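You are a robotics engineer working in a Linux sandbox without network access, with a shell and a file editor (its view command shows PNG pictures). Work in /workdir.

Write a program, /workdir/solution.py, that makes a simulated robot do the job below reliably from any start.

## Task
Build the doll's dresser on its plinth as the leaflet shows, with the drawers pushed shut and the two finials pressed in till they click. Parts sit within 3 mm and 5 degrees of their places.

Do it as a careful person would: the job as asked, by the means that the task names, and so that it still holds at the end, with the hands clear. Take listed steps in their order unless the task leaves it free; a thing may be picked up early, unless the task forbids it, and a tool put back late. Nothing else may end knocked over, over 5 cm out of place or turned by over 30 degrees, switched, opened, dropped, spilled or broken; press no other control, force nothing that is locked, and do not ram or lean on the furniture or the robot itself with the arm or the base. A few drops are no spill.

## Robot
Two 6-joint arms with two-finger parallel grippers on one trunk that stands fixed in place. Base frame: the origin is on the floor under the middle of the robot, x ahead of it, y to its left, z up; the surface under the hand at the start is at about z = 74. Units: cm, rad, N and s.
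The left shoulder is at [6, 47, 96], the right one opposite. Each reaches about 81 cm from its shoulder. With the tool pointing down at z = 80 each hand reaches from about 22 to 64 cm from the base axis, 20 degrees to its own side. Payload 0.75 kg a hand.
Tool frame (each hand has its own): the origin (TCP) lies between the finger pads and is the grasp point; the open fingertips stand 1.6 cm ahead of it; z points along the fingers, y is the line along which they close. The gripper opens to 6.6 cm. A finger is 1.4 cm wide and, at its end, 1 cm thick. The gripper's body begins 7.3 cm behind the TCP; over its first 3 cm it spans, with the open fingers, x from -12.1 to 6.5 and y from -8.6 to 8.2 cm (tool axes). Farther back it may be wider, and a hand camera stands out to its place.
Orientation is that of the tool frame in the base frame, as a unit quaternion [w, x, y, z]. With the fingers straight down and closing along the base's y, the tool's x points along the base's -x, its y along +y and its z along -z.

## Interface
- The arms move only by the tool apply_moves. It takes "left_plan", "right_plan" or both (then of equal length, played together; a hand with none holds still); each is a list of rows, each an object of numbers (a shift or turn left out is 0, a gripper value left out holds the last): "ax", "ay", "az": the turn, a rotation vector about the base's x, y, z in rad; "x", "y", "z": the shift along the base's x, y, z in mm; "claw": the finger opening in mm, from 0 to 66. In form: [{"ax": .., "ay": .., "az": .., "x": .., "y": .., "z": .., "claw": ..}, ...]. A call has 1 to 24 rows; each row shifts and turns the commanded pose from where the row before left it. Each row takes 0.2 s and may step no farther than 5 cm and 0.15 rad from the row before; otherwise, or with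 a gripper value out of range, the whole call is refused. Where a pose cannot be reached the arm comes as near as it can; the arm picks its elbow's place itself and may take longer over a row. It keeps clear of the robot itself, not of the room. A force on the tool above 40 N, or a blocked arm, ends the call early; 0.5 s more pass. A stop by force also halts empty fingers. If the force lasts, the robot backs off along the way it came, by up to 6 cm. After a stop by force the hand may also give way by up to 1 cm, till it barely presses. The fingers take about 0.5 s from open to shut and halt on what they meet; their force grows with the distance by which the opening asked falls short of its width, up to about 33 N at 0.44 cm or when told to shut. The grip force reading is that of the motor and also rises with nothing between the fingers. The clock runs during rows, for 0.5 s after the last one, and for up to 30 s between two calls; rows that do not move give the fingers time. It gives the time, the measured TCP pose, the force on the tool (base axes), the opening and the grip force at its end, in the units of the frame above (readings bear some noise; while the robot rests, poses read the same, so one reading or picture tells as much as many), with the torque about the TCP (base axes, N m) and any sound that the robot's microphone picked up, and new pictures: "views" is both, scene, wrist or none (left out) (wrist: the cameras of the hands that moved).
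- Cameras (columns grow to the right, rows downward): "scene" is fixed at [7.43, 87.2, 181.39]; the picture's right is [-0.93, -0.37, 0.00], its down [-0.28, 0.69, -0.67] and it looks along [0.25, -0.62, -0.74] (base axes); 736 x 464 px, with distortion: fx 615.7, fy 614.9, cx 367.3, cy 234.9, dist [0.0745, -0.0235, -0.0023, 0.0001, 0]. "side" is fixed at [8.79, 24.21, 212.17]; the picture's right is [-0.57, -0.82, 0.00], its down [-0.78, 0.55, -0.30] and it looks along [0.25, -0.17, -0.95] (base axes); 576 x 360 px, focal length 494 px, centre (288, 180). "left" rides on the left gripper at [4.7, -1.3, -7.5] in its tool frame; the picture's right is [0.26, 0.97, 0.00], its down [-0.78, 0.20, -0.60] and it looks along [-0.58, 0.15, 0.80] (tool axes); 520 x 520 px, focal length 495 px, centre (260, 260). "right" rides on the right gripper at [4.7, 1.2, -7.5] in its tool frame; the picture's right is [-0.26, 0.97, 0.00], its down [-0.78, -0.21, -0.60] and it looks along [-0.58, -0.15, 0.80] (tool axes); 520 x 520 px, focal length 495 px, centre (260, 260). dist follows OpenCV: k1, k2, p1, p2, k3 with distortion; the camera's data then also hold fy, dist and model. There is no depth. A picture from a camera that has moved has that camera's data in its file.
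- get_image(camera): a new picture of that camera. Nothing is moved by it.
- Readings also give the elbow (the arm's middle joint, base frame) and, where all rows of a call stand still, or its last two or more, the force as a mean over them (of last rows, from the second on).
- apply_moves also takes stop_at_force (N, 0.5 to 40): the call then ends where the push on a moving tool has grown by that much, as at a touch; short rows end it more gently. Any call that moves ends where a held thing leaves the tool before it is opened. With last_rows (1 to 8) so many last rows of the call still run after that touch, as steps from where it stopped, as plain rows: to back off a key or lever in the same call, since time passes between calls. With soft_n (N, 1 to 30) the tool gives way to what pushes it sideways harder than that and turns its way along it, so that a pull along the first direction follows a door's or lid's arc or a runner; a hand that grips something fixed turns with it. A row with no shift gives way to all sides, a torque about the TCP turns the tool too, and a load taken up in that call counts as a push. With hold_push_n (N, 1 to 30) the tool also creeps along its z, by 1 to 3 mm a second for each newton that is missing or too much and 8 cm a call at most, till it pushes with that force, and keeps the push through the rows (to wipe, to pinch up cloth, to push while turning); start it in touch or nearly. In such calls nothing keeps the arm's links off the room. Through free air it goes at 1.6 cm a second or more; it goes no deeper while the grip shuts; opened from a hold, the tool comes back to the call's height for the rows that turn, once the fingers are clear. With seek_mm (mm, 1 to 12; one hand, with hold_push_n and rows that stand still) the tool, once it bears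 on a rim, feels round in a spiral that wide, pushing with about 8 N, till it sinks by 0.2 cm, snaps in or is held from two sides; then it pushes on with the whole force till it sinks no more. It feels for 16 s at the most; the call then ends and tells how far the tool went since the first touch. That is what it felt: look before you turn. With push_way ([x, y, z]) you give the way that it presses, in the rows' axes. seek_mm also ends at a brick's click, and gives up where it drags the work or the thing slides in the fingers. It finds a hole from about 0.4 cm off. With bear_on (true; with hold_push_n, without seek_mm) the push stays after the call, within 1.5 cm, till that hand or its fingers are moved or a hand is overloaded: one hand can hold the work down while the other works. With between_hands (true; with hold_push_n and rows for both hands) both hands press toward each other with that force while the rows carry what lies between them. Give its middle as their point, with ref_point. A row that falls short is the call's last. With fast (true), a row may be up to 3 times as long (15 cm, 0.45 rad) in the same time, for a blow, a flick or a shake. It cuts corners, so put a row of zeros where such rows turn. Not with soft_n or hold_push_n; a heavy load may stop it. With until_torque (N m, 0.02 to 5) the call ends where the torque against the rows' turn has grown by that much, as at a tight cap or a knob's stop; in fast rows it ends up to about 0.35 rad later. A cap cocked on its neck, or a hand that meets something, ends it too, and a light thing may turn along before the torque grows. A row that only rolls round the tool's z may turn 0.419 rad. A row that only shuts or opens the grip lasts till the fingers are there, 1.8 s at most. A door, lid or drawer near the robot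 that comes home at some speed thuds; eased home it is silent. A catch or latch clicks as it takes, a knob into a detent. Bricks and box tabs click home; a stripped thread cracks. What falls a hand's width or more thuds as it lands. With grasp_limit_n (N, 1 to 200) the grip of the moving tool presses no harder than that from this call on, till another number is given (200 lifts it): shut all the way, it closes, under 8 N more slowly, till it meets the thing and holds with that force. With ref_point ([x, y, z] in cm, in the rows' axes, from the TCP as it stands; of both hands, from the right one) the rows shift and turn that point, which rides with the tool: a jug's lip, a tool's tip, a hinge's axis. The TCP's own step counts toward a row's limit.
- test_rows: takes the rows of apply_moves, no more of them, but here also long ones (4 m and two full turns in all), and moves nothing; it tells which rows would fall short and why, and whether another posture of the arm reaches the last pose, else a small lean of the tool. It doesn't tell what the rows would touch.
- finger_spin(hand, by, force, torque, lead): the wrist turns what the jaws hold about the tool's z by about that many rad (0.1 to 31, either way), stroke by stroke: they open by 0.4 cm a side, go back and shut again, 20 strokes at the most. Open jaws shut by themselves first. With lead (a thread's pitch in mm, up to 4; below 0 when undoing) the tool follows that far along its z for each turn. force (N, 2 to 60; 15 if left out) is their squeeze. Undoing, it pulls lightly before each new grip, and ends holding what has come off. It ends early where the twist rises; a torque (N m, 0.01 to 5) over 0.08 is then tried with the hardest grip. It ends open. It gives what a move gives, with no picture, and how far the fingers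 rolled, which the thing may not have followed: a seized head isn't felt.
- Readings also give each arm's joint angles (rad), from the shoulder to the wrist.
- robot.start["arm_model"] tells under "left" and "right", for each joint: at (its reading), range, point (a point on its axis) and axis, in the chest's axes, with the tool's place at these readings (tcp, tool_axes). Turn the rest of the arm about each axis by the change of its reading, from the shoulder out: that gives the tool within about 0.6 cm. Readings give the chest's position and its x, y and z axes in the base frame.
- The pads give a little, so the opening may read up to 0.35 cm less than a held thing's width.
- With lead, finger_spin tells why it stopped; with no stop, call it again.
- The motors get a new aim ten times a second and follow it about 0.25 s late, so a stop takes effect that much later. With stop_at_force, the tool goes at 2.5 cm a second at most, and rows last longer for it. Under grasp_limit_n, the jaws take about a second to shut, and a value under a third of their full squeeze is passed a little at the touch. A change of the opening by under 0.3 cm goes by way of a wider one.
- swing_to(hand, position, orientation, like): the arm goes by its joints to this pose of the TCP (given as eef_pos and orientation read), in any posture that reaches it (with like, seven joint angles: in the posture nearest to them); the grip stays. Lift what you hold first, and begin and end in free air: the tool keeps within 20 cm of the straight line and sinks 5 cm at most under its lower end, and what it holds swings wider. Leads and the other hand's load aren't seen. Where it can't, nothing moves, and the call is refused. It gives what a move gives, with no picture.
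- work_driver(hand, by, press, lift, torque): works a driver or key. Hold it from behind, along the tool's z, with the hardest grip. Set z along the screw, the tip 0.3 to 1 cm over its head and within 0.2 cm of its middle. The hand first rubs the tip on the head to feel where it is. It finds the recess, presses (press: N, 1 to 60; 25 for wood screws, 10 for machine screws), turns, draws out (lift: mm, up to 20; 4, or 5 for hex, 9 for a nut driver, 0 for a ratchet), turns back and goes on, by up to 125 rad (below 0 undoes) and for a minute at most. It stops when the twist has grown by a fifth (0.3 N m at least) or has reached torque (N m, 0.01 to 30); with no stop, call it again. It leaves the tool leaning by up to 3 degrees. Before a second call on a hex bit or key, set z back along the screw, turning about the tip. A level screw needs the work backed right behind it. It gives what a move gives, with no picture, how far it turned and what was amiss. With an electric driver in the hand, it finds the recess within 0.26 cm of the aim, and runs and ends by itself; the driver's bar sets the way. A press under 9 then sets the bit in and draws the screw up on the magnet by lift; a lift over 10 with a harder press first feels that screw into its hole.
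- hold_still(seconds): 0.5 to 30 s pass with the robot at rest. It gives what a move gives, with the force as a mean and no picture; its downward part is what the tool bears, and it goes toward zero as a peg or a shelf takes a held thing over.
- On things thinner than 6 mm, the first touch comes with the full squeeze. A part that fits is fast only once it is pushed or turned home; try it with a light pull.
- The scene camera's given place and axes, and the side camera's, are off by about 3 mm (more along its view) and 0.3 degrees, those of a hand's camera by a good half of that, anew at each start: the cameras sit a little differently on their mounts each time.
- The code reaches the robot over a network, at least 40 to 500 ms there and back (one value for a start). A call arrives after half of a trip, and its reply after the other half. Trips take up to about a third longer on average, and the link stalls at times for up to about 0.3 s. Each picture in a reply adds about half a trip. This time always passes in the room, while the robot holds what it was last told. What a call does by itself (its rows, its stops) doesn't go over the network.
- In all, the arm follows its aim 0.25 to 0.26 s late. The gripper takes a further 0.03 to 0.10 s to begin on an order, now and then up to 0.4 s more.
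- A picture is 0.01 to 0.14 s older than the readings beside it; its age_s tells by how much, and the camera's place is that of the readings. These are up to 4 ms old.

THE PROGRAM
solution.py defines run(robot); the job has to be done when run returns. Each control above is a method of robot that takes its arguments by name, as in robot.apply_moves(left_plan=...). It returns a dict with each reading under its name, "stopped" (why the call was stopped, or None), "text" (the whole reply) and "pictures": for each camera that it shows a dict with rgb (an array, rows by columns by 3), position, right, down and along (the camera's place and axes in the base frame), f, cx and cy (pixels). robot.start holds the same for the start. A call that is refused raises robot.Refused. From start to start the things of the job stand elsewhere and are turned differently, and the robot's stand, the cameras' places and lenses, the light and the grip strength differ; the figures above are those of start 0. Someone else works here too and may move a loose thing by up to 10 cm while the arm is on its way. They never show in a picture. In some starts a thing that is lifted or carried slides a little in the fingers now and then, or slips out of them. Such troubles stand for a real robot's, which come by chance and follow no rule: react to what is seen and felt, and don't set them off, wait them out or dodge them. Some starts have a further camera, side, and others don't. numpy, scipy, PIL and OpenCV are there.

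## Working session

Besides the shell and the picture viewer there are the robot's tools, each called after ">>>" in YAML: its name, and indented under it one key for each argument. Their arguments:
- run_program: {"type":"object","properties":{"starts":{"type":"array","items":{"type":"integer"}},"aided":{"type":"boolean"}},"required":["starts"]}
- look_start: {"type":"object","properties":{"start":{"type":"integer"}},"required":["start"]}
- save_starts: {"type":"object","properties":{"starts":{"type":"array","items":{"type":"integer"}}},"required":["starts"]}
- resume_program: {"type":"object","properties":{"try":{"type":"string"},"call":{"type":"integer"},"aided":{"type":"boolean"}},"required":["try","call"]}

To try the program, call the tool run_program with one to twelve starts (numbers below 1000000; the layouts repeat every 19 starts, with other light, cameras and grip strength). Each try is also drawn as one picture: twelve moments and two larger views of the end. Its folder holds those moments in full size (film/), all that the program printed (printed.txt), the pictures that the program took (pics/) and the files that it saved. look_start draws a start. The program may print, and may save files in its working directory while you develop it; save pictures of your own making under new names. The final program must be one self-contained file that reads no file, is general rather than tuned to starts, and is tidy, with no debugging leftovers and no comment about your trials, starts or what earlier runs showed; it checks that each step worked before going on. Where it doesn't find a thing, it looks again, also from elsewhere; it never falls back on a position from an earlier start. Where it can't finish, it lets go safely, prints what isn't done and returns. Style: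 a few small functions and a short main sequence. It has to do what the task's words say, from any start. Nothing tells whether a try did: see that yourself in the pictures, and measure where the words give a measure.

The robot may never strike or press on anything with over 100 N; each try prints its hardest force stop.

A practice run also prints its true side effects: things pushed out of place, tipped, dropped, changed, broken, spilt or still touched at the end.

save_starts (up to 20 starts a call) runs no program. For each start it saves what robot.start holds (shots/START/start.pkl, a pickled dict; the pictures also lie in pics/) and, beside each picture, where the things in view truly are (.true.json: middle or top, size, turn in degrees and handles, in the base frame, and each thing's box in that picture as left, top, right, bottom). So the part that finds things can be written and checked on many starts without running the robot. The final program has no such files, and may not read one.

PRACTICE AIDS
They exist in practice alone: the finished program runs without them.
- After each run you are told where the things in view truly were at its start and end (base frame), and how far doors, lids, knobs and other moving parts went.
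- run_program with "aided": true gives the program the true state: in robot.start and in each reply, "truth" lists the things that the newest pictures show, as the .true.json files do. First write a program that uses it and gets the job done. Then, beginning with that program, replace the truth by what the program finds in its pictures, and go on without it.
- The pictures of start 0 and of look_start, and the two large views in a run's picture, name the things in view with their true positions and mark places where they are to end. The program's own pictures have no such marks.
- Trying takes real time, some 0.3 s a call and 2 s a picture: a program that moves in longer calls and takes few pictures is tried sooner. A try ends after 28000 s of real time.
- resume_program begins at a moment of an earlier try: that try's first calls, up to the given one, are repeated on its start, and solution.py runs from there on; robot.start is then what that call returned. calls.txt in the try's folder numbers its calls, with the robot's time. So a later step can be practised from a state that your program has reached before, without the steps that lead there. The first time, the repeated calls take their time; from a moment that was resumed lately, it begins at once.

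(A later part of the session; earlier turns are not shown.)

```bash
cd /workdir; ls; wc -l src/*.py; cat src/h_plan.py
```

```text
an1.py
an2.py
an3.py
ba.py
bench.py
brief.sh
build.py
crop.py
dev
dims.py
dl.sh
ed.py
f.sh
fake.py
fing.py
kin.py
lg.sh
lib.py
mksurvey.py
model0.py
pics
resume.py
runs
shots
show.py
solution.py
src
start0
survey1.py
t92.sh
tmp
tools.py
vis0.py
    71 src/a_math.py
   227 src/b_shapes.py
   101 src/c_things.py
   212 src/d_arm.py
   244 src/e_vision.py
   274 src/f_cell.py
   192 src/g_room.py
   234 src/h_plan.py
   397 src/i_skills.py
   183 src/j_main.py
  2135 total

# ---------------------------------------------------------------- choosing grips

def pinch(axis, width, xs, ys, zs, cost=0):
    """Places at which a part may be pinched along an axis, its width there, and what such a grip costs."""
    return [(axis, width, spot, cost) for spot in itertools.product(xs, ys, zs)]


def both(*values):
    return sorted({sign * value for value in values for sign in (1, -1)})


PINCHES = {
    "cupboard side": pinch(Y, .6, (-1.2, 0, 1.2), [0], both(1.2, 2.3)) + pinch(X, 4.5, [0], [0], both(1.5), 2)
    + pinch(X, 4.5, [0], both(.45), both(1.5), 4),
    "rack side": pinch(Y, .6, both(0, .3), [0], (-2.5, .15, 2.7)) + pinch(X, 2.4, [0], [0], (-2.5, .15, 2.8), 2)
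    + pinch(X, 2.4, [0], both(.45), (-2.5, .15, 2.8), 4),
    "drawer shelf": pinch(X, 4.5, [0], both(1.5, 1.8, 2.1, 4.4, 4.8), [0]) + pinch(X, 4.5, [0], both(3.1), [.45], 1.5),
    "worktop": pinch(X, 5.8, [0], both(0, 1.5, 4.7, 6), [0]) + pinch(X, 5.8, [0], both(0, 3, 4.5), [.3], .5)
    + pinch(X, 5.8, [0], both(0, 4.5), [-.3], 2),
    "cornice": pinch(X, 3.7, [0], both(0, 1.5, 4.7, 6), [0]) + pinch(X, 3.7, [0], both(0, 1.5, 3, 4.5, 6), [.3], .5)
    + pinch(X, 3.7, [0], both(0, 4.5), [-.3], 2),
    "plate shelf": pinch(X, 2.4, [0], both(0, 1.5, 4.8), [0]) + pinch(Z, .6, [-.9], both(0, 1.5, 3), [0], .3)
    + pinch(Z, .6, [-.5], both(0, 1.5, 3), [0]) + pinch(X, 2.4, [0], both(0, 4.8), [.45], 3),
    "back panel": pinch(X, .5, [0], both(0, 3.8), both(6.8)) + pinch(X, .5, [0], both(3.8), both(3)),
    **dict.fromkeys(DRAWERS, pinch(Y, 5.5, (-1.2, -.7, .6), [0], (-.3, .5)) + pinch(X, 4.5, [.65], both(1.9), (-.3, .5), .5)),
    "finial": pinch(Y, 1.4, [0], [0], [.05]) + pinch(Y, 1.4, [0], [0], [.3], 1) + pinch(Y, 1.4, [0], [0], [.55], 2),
}
PAD = np.array([0, 0, 1.])
BACK_OFF, PUT_DOWN_COST, HANDOVER_COST = 3.5, 3, 3

Grips = collections.namedtuple("Grips", "tool width cost")
Berth = collections.namedtuple("Berth", "pose way length")
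Leg = collections.namedtuple("Leg", "arm tool width")
Plan = collections.namedtuple("Plan", "cost part leg then")


def clear_of(width):
    return np.minimum(width + 1, OPEN)


def spins(name):
    """The turns about its own axis that leave a part looking the same."""
    return turn(Z, np.arange(0, 360, 20 if name == "finial" else 360))


def skew(name, tool):
    """The turn that would lay the fingers flat on a part, for poses of the tool in the part's frame."""
    return np.cross(tool[..., :3, 1], np.round(tool[..., :3, 1])) * (name != "finial")


@functools.cache
def grips_for(name, askew):
    """The tool's poses in the part's frame at which the fingers can pinch it, squarely or also askew."""
    found, leans = [], [(np.eye(3), 0)]
    if askew and name == "back panel":
        leans += [(rotation(axis, angle), 3) for axis in (Y, Z) for angle in (-.13, .13)]
    elif askew:
        leans += [(rotation(Z, angle), 2 + 10 * abs(angle)) for angle in both(.12, .24, .3, .35)]
    for axis, width, spot, cost in PINCHES[name]:
        for side, angle, (lean, more) in itertools.product((1, -1), np.radians(range(0, 360, 6)), leans):
            along = rotation(axis, angle) @ np.roll(axis, 1)
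            T = pose(spot, lean @ np.c_[np.cross(side * axis, along), side * axis, along]) @ shift(*-PAD)
            found.append((T, width, cost + more + .06 * norm(spot)))
    tool, width, cost = map(np.array, zip(*found))
    in_tool = place(inv(tool), SHAPES[name].points)
    depth = np.where(abs(in_tool[..., 0]) < 2, -in_tool[..., 2], 0).max(1).clip(0)
    return Grips(tool[depth < 4.5], width[depth < 4.5], (cost + .1 * depth)[depth < 4.5])


def grips_and_start(cell, part, berth, askew):
    """The grips on a part, and what each costs each arm to begin with; a held part has its present grip alone."""
    grips, turns = grips_for(part.name, askew), spins(part.name)
    grips = grips._replace(cost=grips.cost + cell.setbacks * dice.random(len(grips.cost)))
    if part.holder:
        grips = Grips(*[np.concatenate([column, [now]]) for column, now in zip(grips, (inv(part.pose), part.width, 0))])
    present = np.tile(np.arange(len(grips.tool)) == len(grips.tool) - 1, len(turns))
    grips = Grips((turns[:, None] @ grips.tool).reshape(-1, 4, 4), *np.tile(grips[1:], len(turns)))
    if part.holder:
        return grips, {arm: np.where(present & (arm is part.holder), 0, np.inf) for arm in cell.arms}
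    return grips, {arm: berth_costs(arm, part.name, berth, grips, cell.obstacles(but=part)) for arm in cell.arms}


def however_spun(part, costs):
    count = len(spins(part.name))
    return {arm: np.tile(cost.reshape(count, -1).min(0), count) for arm, cost in costs.items()}


def berth_costs(arm, name, berth, grips, things=None, among=True, opening=OPEN):
    """What each grip costs for taking a part from a berth or bringing it there; without things, by reach alone."""
    cost, tried = np.full(len(grips.tool), np.inf), np.flatnonzero(np.broadcast_to(among, len(grips.tool)))
    tried = tried[np.isfinite(strain(arm.solve(berth.pose @ grips.tool[tried])))]
    at, width = berth.pose @ grips.tool[tried], grips.width[tried]
    visits = [(at @ shift(z=-BACK_OFF), np.maximum(opening, clear_of(width))), (at @ shift(z=-1.5), clear_of(width)), (at, clear_of(width))]
    visits += [(shift(*-berth.way * berth.length * share) @ at, width) for share in (.3, .6, 1)]
    q = arm.solve(np.array([T for T, _ in visits]))
    looking_up = np.maximum((at @ arm.camera.pose)[:, 2, 2] + .4, 0)
    cost[tried] = strain(q).max(0) + looking_up + arm.dislike(at) + np.where(np.ptp(np.nan_to_num(q), axis=0).max(1) < 1.5, 0, np.inf)
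    for k in (2, 0, 5, 1, 3, 4) if things else ():
        left = np.isfinite(cost[tried])
        gaps = room_for_arm(arm, q[k, left], visits[k][1][left], things + [Thing(name, berth.pose)] * (k < 3))
        cost[tried[left]] += tightness(gaps, -.2, .6) / 2 + 2 * (gaps < .03)
    return cost


def free_spots(cell, part, liking):
    """The three spots of the mat with most room and liking."""
    spots = np.array([(x, y, 1) for x in range(-17, 6) for y in range(-30, 31)], float)
    holders = SHAPES["mat"].boxes[1:]
    space = norm(np.maximum(abs(spots[:, None] - holders.mean(2)) - np.ptp(holders, axis=2) / 2, 0), axis=2).min(1)
    merit = np.minimum(space, room(spots[:, None], 0, cell.obstacles(but=part)[2:], 7)) + liking(spots)
    for _ in range(3):
        spot = spots[merit.argmax()]
        merit[norm(spots - spot, axis=1) < 6] = -np.inf
        yield spot[:2]


def free_berths(cell, part, spots):
    """The poses in which the part could be laid down at these spots."""
    things = cell.obstacles(but=part)
    for spot, rest in itertools.product(spots, resting_poses(part.shape, 30)):
        points = np.maximum(place(shift(*spot) @ rest, part.shape.points), (-np.inf, -np.inf, .6))[None]
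        if on_mat(points, -.5) and room(points, 0, things[:2]) > .5 and room(points, 0, things[2:]) > 1.4:
            yield Berth(shift(*spot) @ rest, -Z, 3.5)


def handover_costs(giver, taker, grips, given, taken):
    """What it costs for the two hands to hold the part at once, for each pair of grips."""
    balls = [hand_balls(arm, grips.tool[which], clear_of(grips.width[which])) for arm, which in ((giver, given), (taker, taken))]
    facing = grips.tool[given, :3, 2] @ grips.tool[taken, :3, 2].T
    return HANDOVER_COST + tightness(ball_gaps(*balls), 1.2, 3.5) + np.where(facing < .5, abs(facing + .2), np.inf)


def one_more_leg(cell, part, grips, to_go, so_far, berths):
    """The cost to the goal of each arm and grip, if the part is regripped once more, and how that is done."""
    costs = {arm: np.full(len(grips.tool), np.inf) for arm in cell.arms}
    how = {arm: np.full(len(grips.tool), None) for arm in cell.arms}

    def offer(arm, cost, ways):
        for index in np.flatnonzero(cost + grips.cost < costs[arm]):
            costs[arm][index], how[arm][index] = cost[index] + grips.cost[index], ways(index)

    for giver in cell.arms:
        taker, given = giver.other, np.flatnonzero(np.isfinite(so_far[giver]))
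        taken = np.argsort(to_go[taker])[:min(400, np.isfinite(to_go[taker]).sum())]
        if len(given) and len(taken) and part.name != "finial":
            pairs = np.full((len(grips.tool), len(taken)), np.inf)
            for some in np.array_split(given, len(given) // 100 + 1):
                pairs[some] = handover_costs(giver, taker, grips, some, taken) + to_go[taker][taken]
            best = taken[pairs.argmin(1)]
            offer(giver, pairs.min(1), lambda index: Leg(taker, grips.tool[best[index]], grips.width[best[index]]))

    def by_way_of(berth, things):
        downward = (berth.pose @ grips.tool)[:, 2, 2] < -.3
        onward = min((berth_costs(arm, part.name, berth, grips, things, downward & np.isfinite(to_go[arm])) + to_go[arm]).min()
                     for arm in cell.arms)
        return {arm: PUT_DOWN_COST + onward + berth_costs(
            arm, part.name, berth, grips, things, downward & np.isfinite(so_far[arm] + onward)) for arm in cell.arms}

    hopes = [min((cost + so_far[arm]).min() for arm, cost in by_way_of(berth, None).items()) for berth in berths]
    for k in np.argsort(hopes)[:min(12, np.isfinite(hopes).sum())]:
        for arm, cost in by_way_of(berths[k], cell.obstacles(but=part)).items():
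            offer(arm, cost, lambda index: berths[k])
    return costs, how


def way_up(part):
    return Berth(part.where, -Z, max(2.2, 3.5 - place(part.where, part.shape.starts)[:, 2].min()))


def way_out(part, step):
    """The berth in which a part lies: it comes out of the dresser as it went in, and else upward."""
    offset = part.where[:3, 3] - step.goal[:3, 3]
    if norm(np.cross(offset, step.way)) < .8 and -offset @ step.way < step.gates[0]:
        return Berth(part.where, step.way, step.gates[0] + 1 + offset @ step.way)
    return way_up(part)


def plan(cell, part, step, askew=False):
    """The cheapest way of a part to its goal: the grip to begin with, and what to do with it:
    a Leg to hand it over to, a Berth to lay it in, or None to fit it in."""
    grips, so_far = grips_and_start(cell, part, way_out(part, step), askew)
    goal = Berth(shift(*-step.way * step.short) @ step.goal, step.way, step.gates[0] + 1.2 - step.short)
    off_line = norm(np.cross(place(grips.tool, PAD[None])[:, 0], step.way), axis=1)
    on_edges = (norm(skew(part.name, grips.tool), axis=1) > .06) & (grips.width > 2)
    unsteady = grips.cost + .2 * off_line + 8 * on_edges
    to_go = {arm: unsteady + berth_costs(arm, part.name, goal, grips, cell.obstacles(but=part), opening=0)
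             + 2 * strain(arm.solve(shift(*-goal.way * goal.length) @ goal.pose @ grips.tool)) for arm in cell.arms}
    how, options = {arm: np.full(len(grips.tool), None) for arm in cell.arms}, []
    for legs in (1, 2, 3):
        for arm, cost in (to_go if part.holder else however_spun(part, to_go)).items():
            k = (so_far[arm] + cost).argmin()
            options.append(Plan(so_far[arm][k] + cost[k], part, Leg(arm, grips.tool[k], grips.width[k]), how[arm][k]))
        best = min(options, key=lambda option: option.cost)
        if best.cost < 3.5 * legs + 1 or legs == 3:
            return best
        if legs == 1:
            later = however_spun(part, to_go)
            spots = free_spots(cell, part, lambda at: -.15 * np.max([norm(at - arm.base[:3, 3], axis=1) for arm in cell.arms], 0))
            berths = list(free_berths(cell, part, spots))
        else:
            anyhow = {arm: np.zeros(len(grips.tool)) for arm in cell.arms}
            later = however_spun(part, one_more_leg(cell, part, grips, later, anyhow, berths)[0])
        to_go, how = one_more_leg(cell, part, grips, later, however_spun(part, so_far), berths)


def plan_aside(cell, part):
    """The cheapest way to be rid of a part: laid down, upright if it can be, away from here and from the
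    dresser's front, or else let go as it hangs from the fingers, just over the mat."""
    grips, so_far = grips_and_start(cell, part, way_up(part), False)
    spots = [*free_spots(cell, part, lambda at: np.minimum(abs(at[:, 1]), norm(at - part.where[:3, 3], axis=1)).clip(0, 16) / 2)]
    choices = [(4 * (berth.pose[2, 2] < .9), berth) for berth in free_berths(cell, part, spots)]
    for spot, yaw in itertools.product(spots, range(0, 360, 30)) if part.holder else ():
        axes = (turn(Z, yaw) @ turn(Y, 180) @ part.pose)[:3, :3]
        T = pose((*spot, .6 - (part.shape.starts @ axes[2]).min()), axes)
        choices.append((32 - 20 * min(room(place(T, part.shape.points)[None], 0, cell.obstacles(but=part))[0], .6), Berth(T, -Z, 3.5)))
    options = [Plan(np.inf, part, None, None)]
    for (more, berth), arm in itertools.product(choices, cell.arms):
        cost = more + so_far[arm] + grips.cost + berth_costs(
            arm, part.name, berth, grips, cell.obstacles(but=part), np.isfinite(so_far[arm]))
        options.append(Plan(cost.min(), part, Leg(arm, grips.tool[cost.argmin()], grips.width[cost.argmin()]), berth))
    return min(options, key=lambda option: option.cost)


def in_the_way(cell, parts, step):
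    """A loose thing on the mat without which one of these parts could be brought to its goal."""
    known = cell.parts
    lying = [thing for thing in known if thing.lying and thing not in parts]
    for thing in sorted(lying, key=lambda thing: norm(thing.where[:2, 3] - (-8, 0))):
        cell.parts = [part for part in known if part is not thing]
        cost = min(plan(cell, part, step).cost for part in parts)
        cell.parts = known
        if np.isfinite(cost):
            return thing
```

```bash
cd /workdir; cat src/j_main.py
```

```text
# ---------------------------------------------------------------- the job

ATTEMPTS, ROUNDS = 8, 60


def loose(cell, name):
    return [part for part in cell.parts if part.name == name and part.goal is None]


def choose(cell, step):
    """The best plan for one of the loose parts of the step's kind, or else for a thing in its way."""
    parts = cell.held or loose(cell, step.name)
    if not parts:
        raise Mishap(f"no {step.name} is to be seen")
    for askew in (False, True):
        options = [plan(cell, part, step, askew) if part.name == step.name else plan_aside(cell, part) for part in parts]
        best = min(options, key=lambda option: option.cost)
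        if not np.isfinite(best.cost) and not askew and (hindrance := in_the_way(cell, parts, step)):
            best = plan_aside(cell, parts[0] if cell.held else hindrance)
        if np.isfinite(best.cost):
            return best
    raise Mishap(f"the {step.name} cannot be brought to its place as it lies")


def clear_lane(cell, step):
    """Lays aside what lies on the mat where the fingers need room to lead a part in."""
    lane = place(step.goal, step.spot) - np.outer(range(6), step.way)
    for part in [part for part in cell.parts if part.lying and room(lane[None], 3.6, [part]) < 0]:
        aside = plan_aside(cell, part)
        if np.isfinite(aside.cost):
            pick_up(cell, part, aside.leg, way_up(part))
            lay_down(cell, part, aside.then)


def bring(cell, step):
    """Takes a loose part of the step's kind to its place, regripping it on the way as needed."""
    if not cell.held:
        survey(cell)
        clear_lane(cell, step)
    for _ in range(12):
        if not cell.held:
            survey(cell)
        _, part, leg, then = choose(cell, step)
        if not part.holder:
            pick_up(cell, part, leg, way_out(part, step))
            continue
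        hold(part, leg)
        if then is None:
            fit_in(cell, part, step)
            return part
        (hand_over if isinstance(then, Leg) else lay_down)(cell, part, then)
    raise Mishap(f"the {step.name} gets no nearer")


def seat(cell, part, step):
    """Looks whether a part that was let go in its joints is home, and pushes it there if it isn't."""
    for attempt in range(6):
        part.home = shift(*-step.way * short_of_goal(part, step)) @ step.goal
        part.doubt = WOBBLY + spread(*.25 * step.way, 0, 0, 0)
        part.pose = part.home if part.name == "finial" else part.pose
        check(cell, *cell.arms)
        if not part.clearly_seen or attempt == 2:
            view_closely(cell, step.goal[:3, 3])
            if not found_in_joints(cell, part, step):
                part.expect(part.pose, ASKEW)
                cell.seek([] if refind(cell, part, []) else [part])
        if part not in cell.parts or not in_line(cell, part, step):
            raise Mishap(f"the {part.name} is not in its joints")
        home = max(still_to_go(cell, part, step), short_of_goal(part, step)) < .15
        if part.clicked or home and (part.name != "finial" or attempt > 3):
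            part.home = part.goal = step.goal
            part.doubt = WOBBLY
            return
        part.home = part.pose
        press(cell, part, step, step.force + attempt * max(step.force / 2, .4))
    raise Mishap(f"the {part.name} does not go home")


def inspect(cell):
    """Looks the dresser over; a part that has come out of its place counts as loose again."""
    view_closely(cell, Z * max(part.goal[2, 3] for part in cell.parts if part.goal is not None) / 2)
    built = [(step, cell.built(step)) for step in STEPS if cell.built(step)]
    for step, part in built:
        if found_in_joints(cell, part, step) and short_of_goal(part, step) > .2:
            part.expect(part.pose, LET_GO)
            part.goal, part.clicked = None, False
    cell.seek([part for _, part in built if part.missed])


def put_aside(cell, part):
    aside = plan_aside(cell, part)
    if not np.isfinite(aside.cost):
        raise Mishap(f"there is no room to lay the {part.name} down")
    lay_down(cell, part, aside.then, look=False)


def make_sure_of(cell, part, step):
    """Leaves a held part in its joints, or draws it clear and looks at it; if that fails, it is laid down."""
    arm = part.holder
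    if part.name == step.name and (arm.clicked or in_line(cell, part, step)):
        let_go(part)
        return
    if norm(part.where[:3, 3] - step.goal[:3, 3]) < step.gates[0] + 5:
        for length in (step.gates[0] + 1.2 - short_of_goal(part, step), -3 * step.way[2]):
            with contextlib.suppress(Mishap):
                arm.slide(shift(*-step.way * max(length, 0)) @ arm.where)
    for lean in (.5, 3):
        with contextlib.suppress(Mishap):
            study_hold(cell, part, lean)
            return
    put_aside(cell, part)


def recover(cell, step):
    """Gets the hands clear of what they touch after a mishap, and makes sure of what they hold."""
    cell.forget([part for part in cell.held if part.holder.opening < EMPTY])
    for arm in [arm for arm in cell.arms if not cell.load(arm)]:
        with contextlib.suppress(Mishap):
            if room_for_arm(arm, arm.angles[None], arm.opening, cell.obstacles() + cell.held) < .8:
                back_off(arm, arm.opening)
            if cell.setbacks > 1:
                travel(cell, arm, RESTING)
    for part in cell.held:
        make_sure_of(cell, part, step)


def advance(cell):
    """Does the first step of the leaflet that is still open."""
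    if cell.setbacks:
        recover(cell, cell.open_steps[0])
    if any(part.missed and part.goal is not None for part in cell.parts):
        inspect(cell)
    step = cell.open_steps[0]
    started = [part for part in loose(cell, step.name) if not part.holder and in_line(cell, part, step)]
    seat(cell, started[0] if started else bring(cell, step), step)


def set_up(robot):
    """Finds the kit by the first camera that shows it, or gives None."""
    cameras = [name for name in ("scene", "side", "left", "right") if name in robot.start["pictures"]]
    for name in 2 * cameras:
        kit = find_kit(robot.get_image(camera=name)["pictures"][name])
        if kit is not None:
            return Cell(robot, kit)


def stand_clear(cell):
    """Lays down what is still held, and takes both hands away."""
    for _ in range(3):
        with contextlib.suppress(Mishap, cell.robot.Refused):
            if cell.open_steps:
                recover(cell, cell.open_steps[0])
            for part in cell.held:
                put_aside(cell, part)
            for arm in cell.arms:
                travel(cell, arm, RESTING)
            return


def build(cell):
    for _ in range(ROUNDS):
        try:
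            if cell.open_steps:
                advance(cell)
            if not cell.open_steps:
                inspect(cell)
            cell.setbacks = 0
        except (Mishap, cell.robot.Refused) as trouble:
            print(f"Trying again: {trouble}.")
            cell.setbacks += 1
        if cell.setbacks == ATTEMPTS or not (cell.setbacks or cell.open_steps):
            return


def run(robot):
    cell = set_up(robot)
    if cell is None:
        print("Nothing is done: the kit is not to be seen.")
        return
    build(cell)
    stand_clear(cell)
    left = ", ".join(step.name for step in cell.open_steps)
    print(f"Not done: {left}." if left else "The dresser is built.")
```

```bash
cd /workdir; cat src/i_skills.py
```

```text
# ---------------------------------------------------------------- looking for parts

LOOKOUTS = [(-7, 22), (-7, -24), (-9, 3), (-7, -8), (4, 20), (4, -20), (-18, 26), (-18, -26), (-18, 0), (6, 0),
            (-4, 38), (-4, -38)]
FROM_ABOVE, FROM_ASIDE, FROM_LEVEL = np.array([(-.5, -.3, 1), (-1, -.4, .5), (-.7, -1, .2)])


def check(cell, *arms):
    """Looks; a part that has gone from its place on the mat is sought in the same pictures."""
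    cell.look(*arms)
    cell.seek([part for part in cell.parts if part.missed and part.lying])


def look_down_on(cell, x, y):
    """Looks at a place of the mat with the nearer of the free hands."""
    arm = min(cell.arms, key=lambda arm: abs(arm.base[1, 3] - y) + 100 * bool(cell.load(arm)))
    posture = viewpoint(cell, arm, np.array([x, y, 0.]), FROM_ABOVE * (1, arm.sign, 1), (34, 40))
    go_to_work(cell, arm, [arm.tool(posture)], OPEN)
    check(cell, arm)
    if not arm.calibrated:
        cell.calibrate(*cell.views)
    cell.search()


def view_closely(cell, point, bearing=0):
    """Looks at a point with each free hand, from its own side."""
    free = [arm for arm in cell.arms if not cell.load(arm)]
    for arm in free:
        other, side = arm.other, place(turn(Z, bearing), (-1, -arm.sign, 1.1))
        beside = arm_balls(other, other.angles, OPEN, cell.load(other))
        travel(cell, arm, viewpoint(cell, arm, point, side, (25, 30, 35), beside, keenness=5), OPEN)
    check(cell, *free)


def best_rival(cell, part, guesses):
    """The part as it best fits the last pictures, when tried in these poses."""
    return cell.fitting(cell.views, [Thing(part.name, T, 4 * part.doubt, part.holder) for T in guesses], but=part)[0]


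def refind(cell, part, guesses, clearly=True):
    """Tries other poses for a part whose edges fit the last pictures poorly; tells whether it is seen then."""
    if not part.clearly_seen:
        best = best_rival(cell, part, [part.pose, *guesses])
        if (best.clearly_seen if clearly else best.seen) and best.fits_better_than(part):
            part.adopt(best)
    return part.seen


def follow_clues(cell):
    """Takes up to three close looks, each from other sides, at the places where lost parts may lie."""
    for bearing in (0, *dice.permutation((-35, 35))):
        if cell.lost and cell.clues:
            point = cell.clues.pop()
            cell.clues = [clue for clue in cell.clues if norm(clue - point) > 4]
            with contextlib.suppress(Mishap):
                view_closely(cell, point, bearing)
                cell.search()
            cell.clues = cell.clues or [point]
    cell.clues = []


def survey(cell):
    """Looks over the mat, place by place, till all parts are known and both cameras are calibrated."""
    for x, y in LOOKOUTS:
        if all(arm.calibrated for arm in cell.arms):
            follow_clues(cell)
            if not cell.lost:
                return
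        look_down_on(cell, x, y)


def go_watched(cell, arm, poses, point, opening=None):
    """Takes an arm to the first of its working poses, and the other hand's camera to where it sees a point.
    A held finial shows past the fingers only to a level look."""
    watcher, load, postures = arm.other, cell.load(arm), arm.solve(np.array(poses))
    side, keenness = (FROM_LEVEL, 5) if load and load.name == "finial" else (FROM_ASIDE, 2)
    if not np.isfinite(postures).all():
        raise Mishap(f"that is out of the {arm.name} arm's reach")

    def watch():
        beside = arm_balls(arm, [*postures[::-1], arm.angles], OPEN, load)
        view = viewpoint(cell, watcher, point, side * (1, watcher.sign, 1), (20, 24, 29, 35), beside, keenness)
        travel(cell, watcher, view, OPEN)

    try:
        watch()
        travel(cell, arm, postures[0], opening)
    except Mishap:
        travel(cell, watcher, RESTING)
        travel(cell, arm, postures[0], opening)
        with contextlib.suppress(Mishap):
            watch()


def slips(part):
    """The poses in the hand to which a part is likely to have slid or swung."""
    slides = [shift(x, 0, z) for x, z in ((.6, 0), (-.6, 0), (0, .6), (0, 1.2), (.6, .8), (-.6, .8))]
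    swings = [turn(Y, angle) for angle in both(5, 10, 16, 23, 31, 40, 50, 62, 75, 90)]
    askew = part.home[:3, :3] @ skew(part.name, inv(part.home))
    squarings = [moved(np.eye(4), np.r_[0, 0, 0, -share * askew]) for share in (.5, 1) if part.doubt is ASKEW]
    return [shift(*PAD) @ slip @ shift(*-PAD) @ part.home for slip in squarings + slides + swings]


def check_hold(cell, part, *arms, most=1.5):
    """Finds how a part sits in the fingers, by these arms' cameras or both; it may have slid by so much at most."""
    if part.holder.opening < EMPTY:
        raise Mishap(f"the {part.name} has slipped out of the fingers")
    check(cell, *arms or cell.arms)
    if not refind(cell, part, slips(part)) and part.edges_in_view > 1.5 * part.enough_edges:
        raise Mishap(f"the {part.name} is not to be seen in the {part.holder.name} hand")
    slip, part.home = norm(part.from_home() * (1, 1, 1, 4, 4, 4)), part.pose
    if slip > most:
        raise Mishap(f"the {part.name} has shifted in the fingers")


def study_hold(cell, part, lean):
    """Finds a part that may have slid far in the fingers, by the other hand's look at the plane in which it slides."""
    arm, watcher = part.holder, part.holder.other
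    natural = unit(FROM_ASIDE * (1, 2 * watcher.sign, 1))
    side = arm.where[:3, 1] * np.sign(arm.where[:3, 1] @ natural) + lean * natural
    beside = arm_balls(arm, arm.angles, OPEN)
    travel(cell, watcher, viewpoint(cell, watcher, part.where[:3, 3], side, (26, 31, 37), beside, keenness=5), OPEN)
    check(cell, *cell.arms)
    best, axes = best_rival(cell, part, [part.pose, *slips(part)]), np.eye(3)[abs(part.pose[1, :3]) < .7]
    for axis in [*axes, *axes]:
        slid = best_rival(cell, part, [best.pose @ shift(*far * axis) for far in both(.7, 1.4, 2.1, 2.8, 3.6)])
        best = slid if slid.merit > best.merit + part.enough_edges / 2 else best
    if best.merit > part.merit + part.enough_edges / 2:
        part.adopt(best)
    if not part.seen:
        raise Mishap(f"the {part.name} is not to be seen in the {arm.name} hand")
    part.home = part.pose


# ---------------------------------------------------------------- handling

GENTLY, FIRMLY = 8, 200


def take(cell, part, leg, then=()):
    """Closes a hand on a part, where it lies or where the other hand holds it."""
    arm, planned, name = leg.arm, part.where, part.name

    def tool(before):
        return part.where @ leg.tool @ shift(z=-before)

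    go_to_work(cell, arm, [tool(BACK_OFF), tool(0), *then], OPEN)
    for _ in range(3):
        if part.holder:
            check_hold(cell, part)
        else:
            check(cell, arm)
            cell.seek([part] if part in cell.parts and not part.seen else [])
        if part not in cell.parts or part.name != name or norm(step_to(planned, part.where) * (1, 1, 1, 6, 6, 6)) > 2:
            raise Mishap(f"the {name} is not where it was")
        if norm(step_to(arm.where, tool(BACK_OFF))[:3]) < 1:
            break
        arm.go(tool(BACK_OFF))
    askew = norm(skew(name, leg.tool))
    may_jam = askew > .06 and leg.width < 1
    arm.run_up(tool(1.5), tool(0)[:3, 2], .17 - .3 * askew, clear_of(leg.width + may_jam))
    arm.slide(tool(0))
    if norm(step_to(arm.where, tool(0))[:3]) > .45:
        raise arm.snag(f"does not get its fingers round the {name}")
    arm.grip(0, grasp_limit_n=GENTLY if may_jam else FIRMLY)
    if not leg.width - .4 < arm.opening < leg.width + .7:
        raise Mishap(f"the fingers closed to {arm.opening} cm on the {name}")


def back_off(arm, width):
    arm.grip(clear_of(width))
    arm.slide(arm.where @ shift(z=-1.2))
    arm.go(arm.where @ shift(z=1.2 - BACK_OFF))


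def hold(part, leg):
    part.expect(inv(leg.tool), ASKEW if norm(skew(part.name, leg.tool)) > .06 else GRIPPED, leg.arm)
    part.width, leg.arm.clicked = leg.width, False


def pick_up(cell, part, leg, berth):
    lift = shift(*-berth.way * berth.length)
    take(cell, part, leg, [lift @ part.where @ leg.tool])
    hold(part, leg)
    leg.arm.slide(lift @ leg.arm.where)
    if part.doubt is ASKEW:
        leg.arm.grip(0, grasp_limit_n=FIRMLY)
        check_hold(cell, part, leg.arm, most=3)


def let_go(part):
    arm = part.holder
    part.expect(part.where, LET_GO)
    part.clicked = arm.clicked
    back_off(arm, part.width)


def meeting(cell, part, leg):
    """The holder's joint angles at which the other hand can best take the part over."""
    giver, count = part.holder, 6000
    tools = np.array([inv(part.pose), leg.tool])
    middle = np.mean([arm.base[:3, 3] for arm in cell.arms], 0)
    at = np.c_[dice.uniform(-17, -8, count), middle[1] + dice.uniform(-8, 8, count), dice.uniform(9, 20, count)]
    poses = pose(at, Rotation.random(count, random_state=dice).as_matrix()) @ shift(*-tools[:, :3, 3].mean(0))
    visits = [(arm, arm.solve(poses @ tool @ shift(z=-back))) for arm, tool in zip((giver, leg.arm), tools) for back in (0, BACK_OFF)]
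    cost = sum(strain(q) + .05 * np.square(np.nan_to_num(q[:, 3])) for _, q in visits) + at[:, 2] / 10
    cost += sum(np.maximum((poses @ tool @ arm.camera.pose)[:, 2, 2] + .4, 0) for arm, tool in zip((giver, leg.arm), tools))
    best = np.argsort(cost)[:min(200, np.isfinite(cost).sum())]
    if len(best):
        gaps = [room_for_arm(arm, q[best], OPEN, cell.obstacles()) for arm, q in visits]
        gaps.append(room(place(poses[best], part.shape.points), 0, cell.obstacles()))
        gaps.append(.8 + ball_gaps(arm_balls(giver, visits[0][1][best], clear_of(part.width)),
                                   arm_balls(leg.arm, visits[2][1][best], clear_of(leg.width))).diagonal())
        cost = cost[best] + tightness(np.min(gaps, 0), 1.8, 3)
        if np.isfinite(cost).any():
            return visits[0][1][best[cost.argmin()]]
    raise Mishap(f"the hands cannot meet with the {part.name}")


def hand_over(cell, part, leg):
    giver, width = part.holder, part.width
    go_to_work(cell, giver, [giver.tool(meeting(cell, part, leg))])
    check_hold(cell, part, giver)
    take(cell, part, leg)
    hold(part, leg)
    back_off(giver, width)


def lay_down(cell, part, berth, look=True):
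    arm = part.holder

    def tool(above):
        return shift(z=above) @ berth.pose @ inv(part.pose)

    go_to_work(cell, arm, [tool(berth.length), tool(0) @ shift(z=-BACK_OFF), tool(0)])
    if look:
        check_hold(cell, part, arm, most=1)
    with contextlib.suppress(*[Mishap] * (not look)):
        arm.go(tool(.5))
        arm.slide(tool(-.15))
    let_go(part)
    part.expect(pose((*part.pose[:2, 3], berth.pose[2, 3]), berth.pose[:3, :3]), ON_MAT)


# ---------------------------------------------------------------- joining

FINGERTIPS = np.array([(x, y, 1.6) for x in both(.6) for y in both(.85)])
PEEP = 3.5


def mates(cell, step):
    return [part for part in cell.parts if part.name == step.mates and part.goal is not None]


def joints(cell, step):
    """For each mate of a step, the point where the part will first touch it, and how far that lies off its place."""
    for mate in mates(cell, step):
        point = np.clip(place(inv(mate.goal), step.goal[:3, 3] - 10 * step.way), mate.shape.low, mate.shape.high)
        yield place(mate.goal, point), place(mate.pose, point) - place(mate.goal, point)


def mates_offset(cell, step):
    return np.mean([off for _, off in joints(cell, step)], 0)


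def still_to_go(cell, part, step):
    """How far the part is from home along its way, at the joint where it is farthest."""
    return max((point + off - place(part.where @ inv(step.goal), point)) @ step.way for point, off in joints(cell, step))


def short_of_goal(part, step):
    return step_to(part.where, step.goal)[:3] @ step.way


def in_line(cell, part, step):
    """Whether a part lies in its joints, be it not yet home."""
    aside = np.cross(step_to(step.goal, part.where)[:3] - mates_offset(cell, step), step.way)
    askew = np.cross(part.where[:3, 2], Z) if part.name == "finial" else step_to(step.goal, part.where)[3:]
    return norm(aside) < .4 and norm(askew) < .13 and -.35 < still_to_go(cell, part, step) < step.gates[-1] - .2


def found_in_joints(cell, part, step):
    """Seeks a part in the last pictures along the line on which it goes in."""
    return refind(cell, part, [shift(*-step.way * back) @ step.goal for back in (0, .4, .8, 1.3, 1.8)])


def watch_joint(cell, part, step):
    """Looks at a held part and at its mates, which one that is slid in may have tipped back.
    Gives the share of the mates that are not found."""
    for mate in mates(cell, step):
        mate.pose = mate.home
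    check_hold(cell, part, most=.7)
    for mate in mates(cell, step) if step.way[0] else ():
        heel = mate.goal @ shift(mate.shape.high[0], 0, mate.shape.low[2] + .9)
        refind(cell, mate, [heel @ turn(Y, angle) @ inv(heel) @ mate.goal for angle in (3, 6, 9, 12, 15)], clearly=False)
    return np.mean([mate.missed for mate in mates(cell, step)])


def check_joint(cell, part, step):
    if watch_joint(cell, part, step) == 1:
        raise Mishap(f"the {step.mates} is not in its place")


def tool_for(part, step, before, aside=0):
    """The tool's pose at which a held part is so far before its goal."""
    return shift(*aside - step.way * before) @ step.goal @ inv(part.pose)


def pass_gate(cell, part, step, gate):
    """Pushes a held part through a gate; where it sticks, it is drawn back and aimed a little otherwise, most so
    along the hand camera's line of sight. Past the first gate the mates lean sideways as the part leads them,
    so it follows them that way no longer."""
    arm, first = part.holder, gate == step.gates[0]
    length = .65 if first else min(.65, step.gates[0] - gate - .8)
    sight = first * unit(part.where[:3, 3] - arm.camera.where[:3, 3])
    for attempt, farther in enumerate((0, 0, -.15, .15, 0, -.3, .3)):
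        offset = mates_offset(cell, step) * (1 if first else np.maximum(step.way, Z))
        aside = offset + step.high * Z + (farther * sight + dice.normal(0, .025 * min(attempt, 3), 3)) * (1 - abs(step.way))
        arm.run_up(tool_for(part, step, gate + .35, aside), step.way, .07 if first else .16, length=length)
        for depth in (.5, .8):
            (arm.weave if "shelf" in part.name and not first else arm.slide)(tool_for(part, step, gate - depth, aside))
            if arm.clicked:
                return
            tipped = watch_joint(cell, part, step) >= (.5 if step.way[0] and attempt < 3 else 1)
            left = still_to_go(cell, part, step)
            if left < gate - .3 and not tipped:
                return
            if tipped or left > gate - .05 or (mates_offset(cell, step) - offset) @ step.way > .3:
                break
        arm.slide(tool_for(part, step, gate + .6, aside))
        check_joint(cell, part, step)
    raise Mishap(f"the {part.name} does not go in")


def fit_in(cell, part, step):
    """Leads a held part through its gates, while the other hand's camera watches too, and lets go."""
    arm, last = part.holder, tool_for(part, step, step.short)
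    mouth = step.goal[:3, 3] + step.way * ((part.shape.starts @ step.way).max() - step.gates[0])
    stops = [step.gates[0] + above for above in (5, 3.2) if step.way[2] and part.shape.high[1] > 5]
    stops = [stop for stop in stops if np.isfinite(strain(arm.solve(tool_for(part, step, stop))))][:1] + [step.gates[0] + 1.2]
    go_watched(cell, arm, [*[tool_for(part, step, stop) for stop in stops], last @ shift(z=-BACK_OFF), last], mouth)
    check_joint(cell, part, step)
    for stop in stops[1:]:
        arm.go(tool_for(part, step, stop))
        check_joint(cell, part, step)
    for gate in step.gates:
        if still_to_go(cell, part, step) > gate - .3:
            pass_gate(cell, part, step, gate)
    rest = still_to_go(cell, part, step) - step.short
    end = tool_for(part, step, short_of_goal(part, step) - rest - .12, step.high / 2 * Z)
    if rest > .1 and not arm.clicked:
        (arm.weave if "shelf" in part.name else arm.slide)(end)
    for force in (2, 4, 6) if part.name == "finial" else ():
        if not arm.clicked:
            arm.slide(end, force * step.way)
    let_go(part)


@functools.cache
def pokes():
    """Poses of a shut hand that points more or less along z and has the foremost bit of its tips at the origin."""
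    turns = np.array([turn(Z, bearing) @ turn(Y, tilt) @ turn(Z, roll - bearing) for tilt in range(0, 60, 12)
                      for bearing in range(0, 360, 30 if tilt else 360) for roll in range(0, 360, 30)])
    corners = place(turns, FINGERTIPS)
    weights = np.exp(corners[..., 2:] / .3)
    foremost = np.c_[((weights * corners).sum(1) / weights.sum(1))[:, :2], corners[..., 2].max(1)]
    return pose(-foremost) @ turns


def press(cell, part, step, force):
    """Pushes a part home with shut fingers, after a look between them."""
    facing = turn(Y, 90 if step.way[0] else 180) @ pokes()

    def tool(part_at, before):
        return shift(*place(part_at, step.spot) - before * step.way) @ facing

    options = []
    for arm in cell.arms:
        start, end = arm.solve(tool(part.where, 2.5)), arm.solve(tool(step.goal, .5))
        cost = strain(start) + 3 * strain(end) + .4 * abs(np.nan_to_num(start) - arm.angles).sum(1)
        cost += 5 - 5 * facing[:, :3, 2] @ step.way + 2 * step.way[0] * abs(facing[:, 2, 2])
        fine = np.isfinite(cost)
        cost[fine] += tightness(room_for_arm(arm, start[fine], PEEP, cell.obstacles()), .5, 1.5)
        cost[fine] += tightness(room_for_arm(arm, end[fine], 0, cell.obstacles(but=part) + [Thing(part.name, step.goal)]), .2, .5)
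        options.append((cost.min(), arm, cost.argmin()))
    cost, arm, choice = min(options, key=lambda option: option[0])
    if not np.isfinite(cost):
        raise Mishap(f"no fingertip gets at the {part.name}")
    facing, arm.clicked = facing[choice], False
    go_watched(cell, arm, [tool(part.where, 2.5), tool(step.goal, 0)], place(part.where, step.spot), PEEP)
    check(cell, *cell.arms)
    arm.run_up(tool(part.where, .6), step.way, .12, 0)
    arm.slide(tool(shift(*mates_offset(cell, step) * (1 - abs(step.way))) @ step.goal, -.15), force * step.way)
    arm.slide(shift(*-step.way) @ arm.where)
    arm.go(tool(step.goal, 2.5 + short_of_goal(part, step)), PEEP)
    part.pose, part.clicked = step.goal, part.clicked or arm.clicked
```

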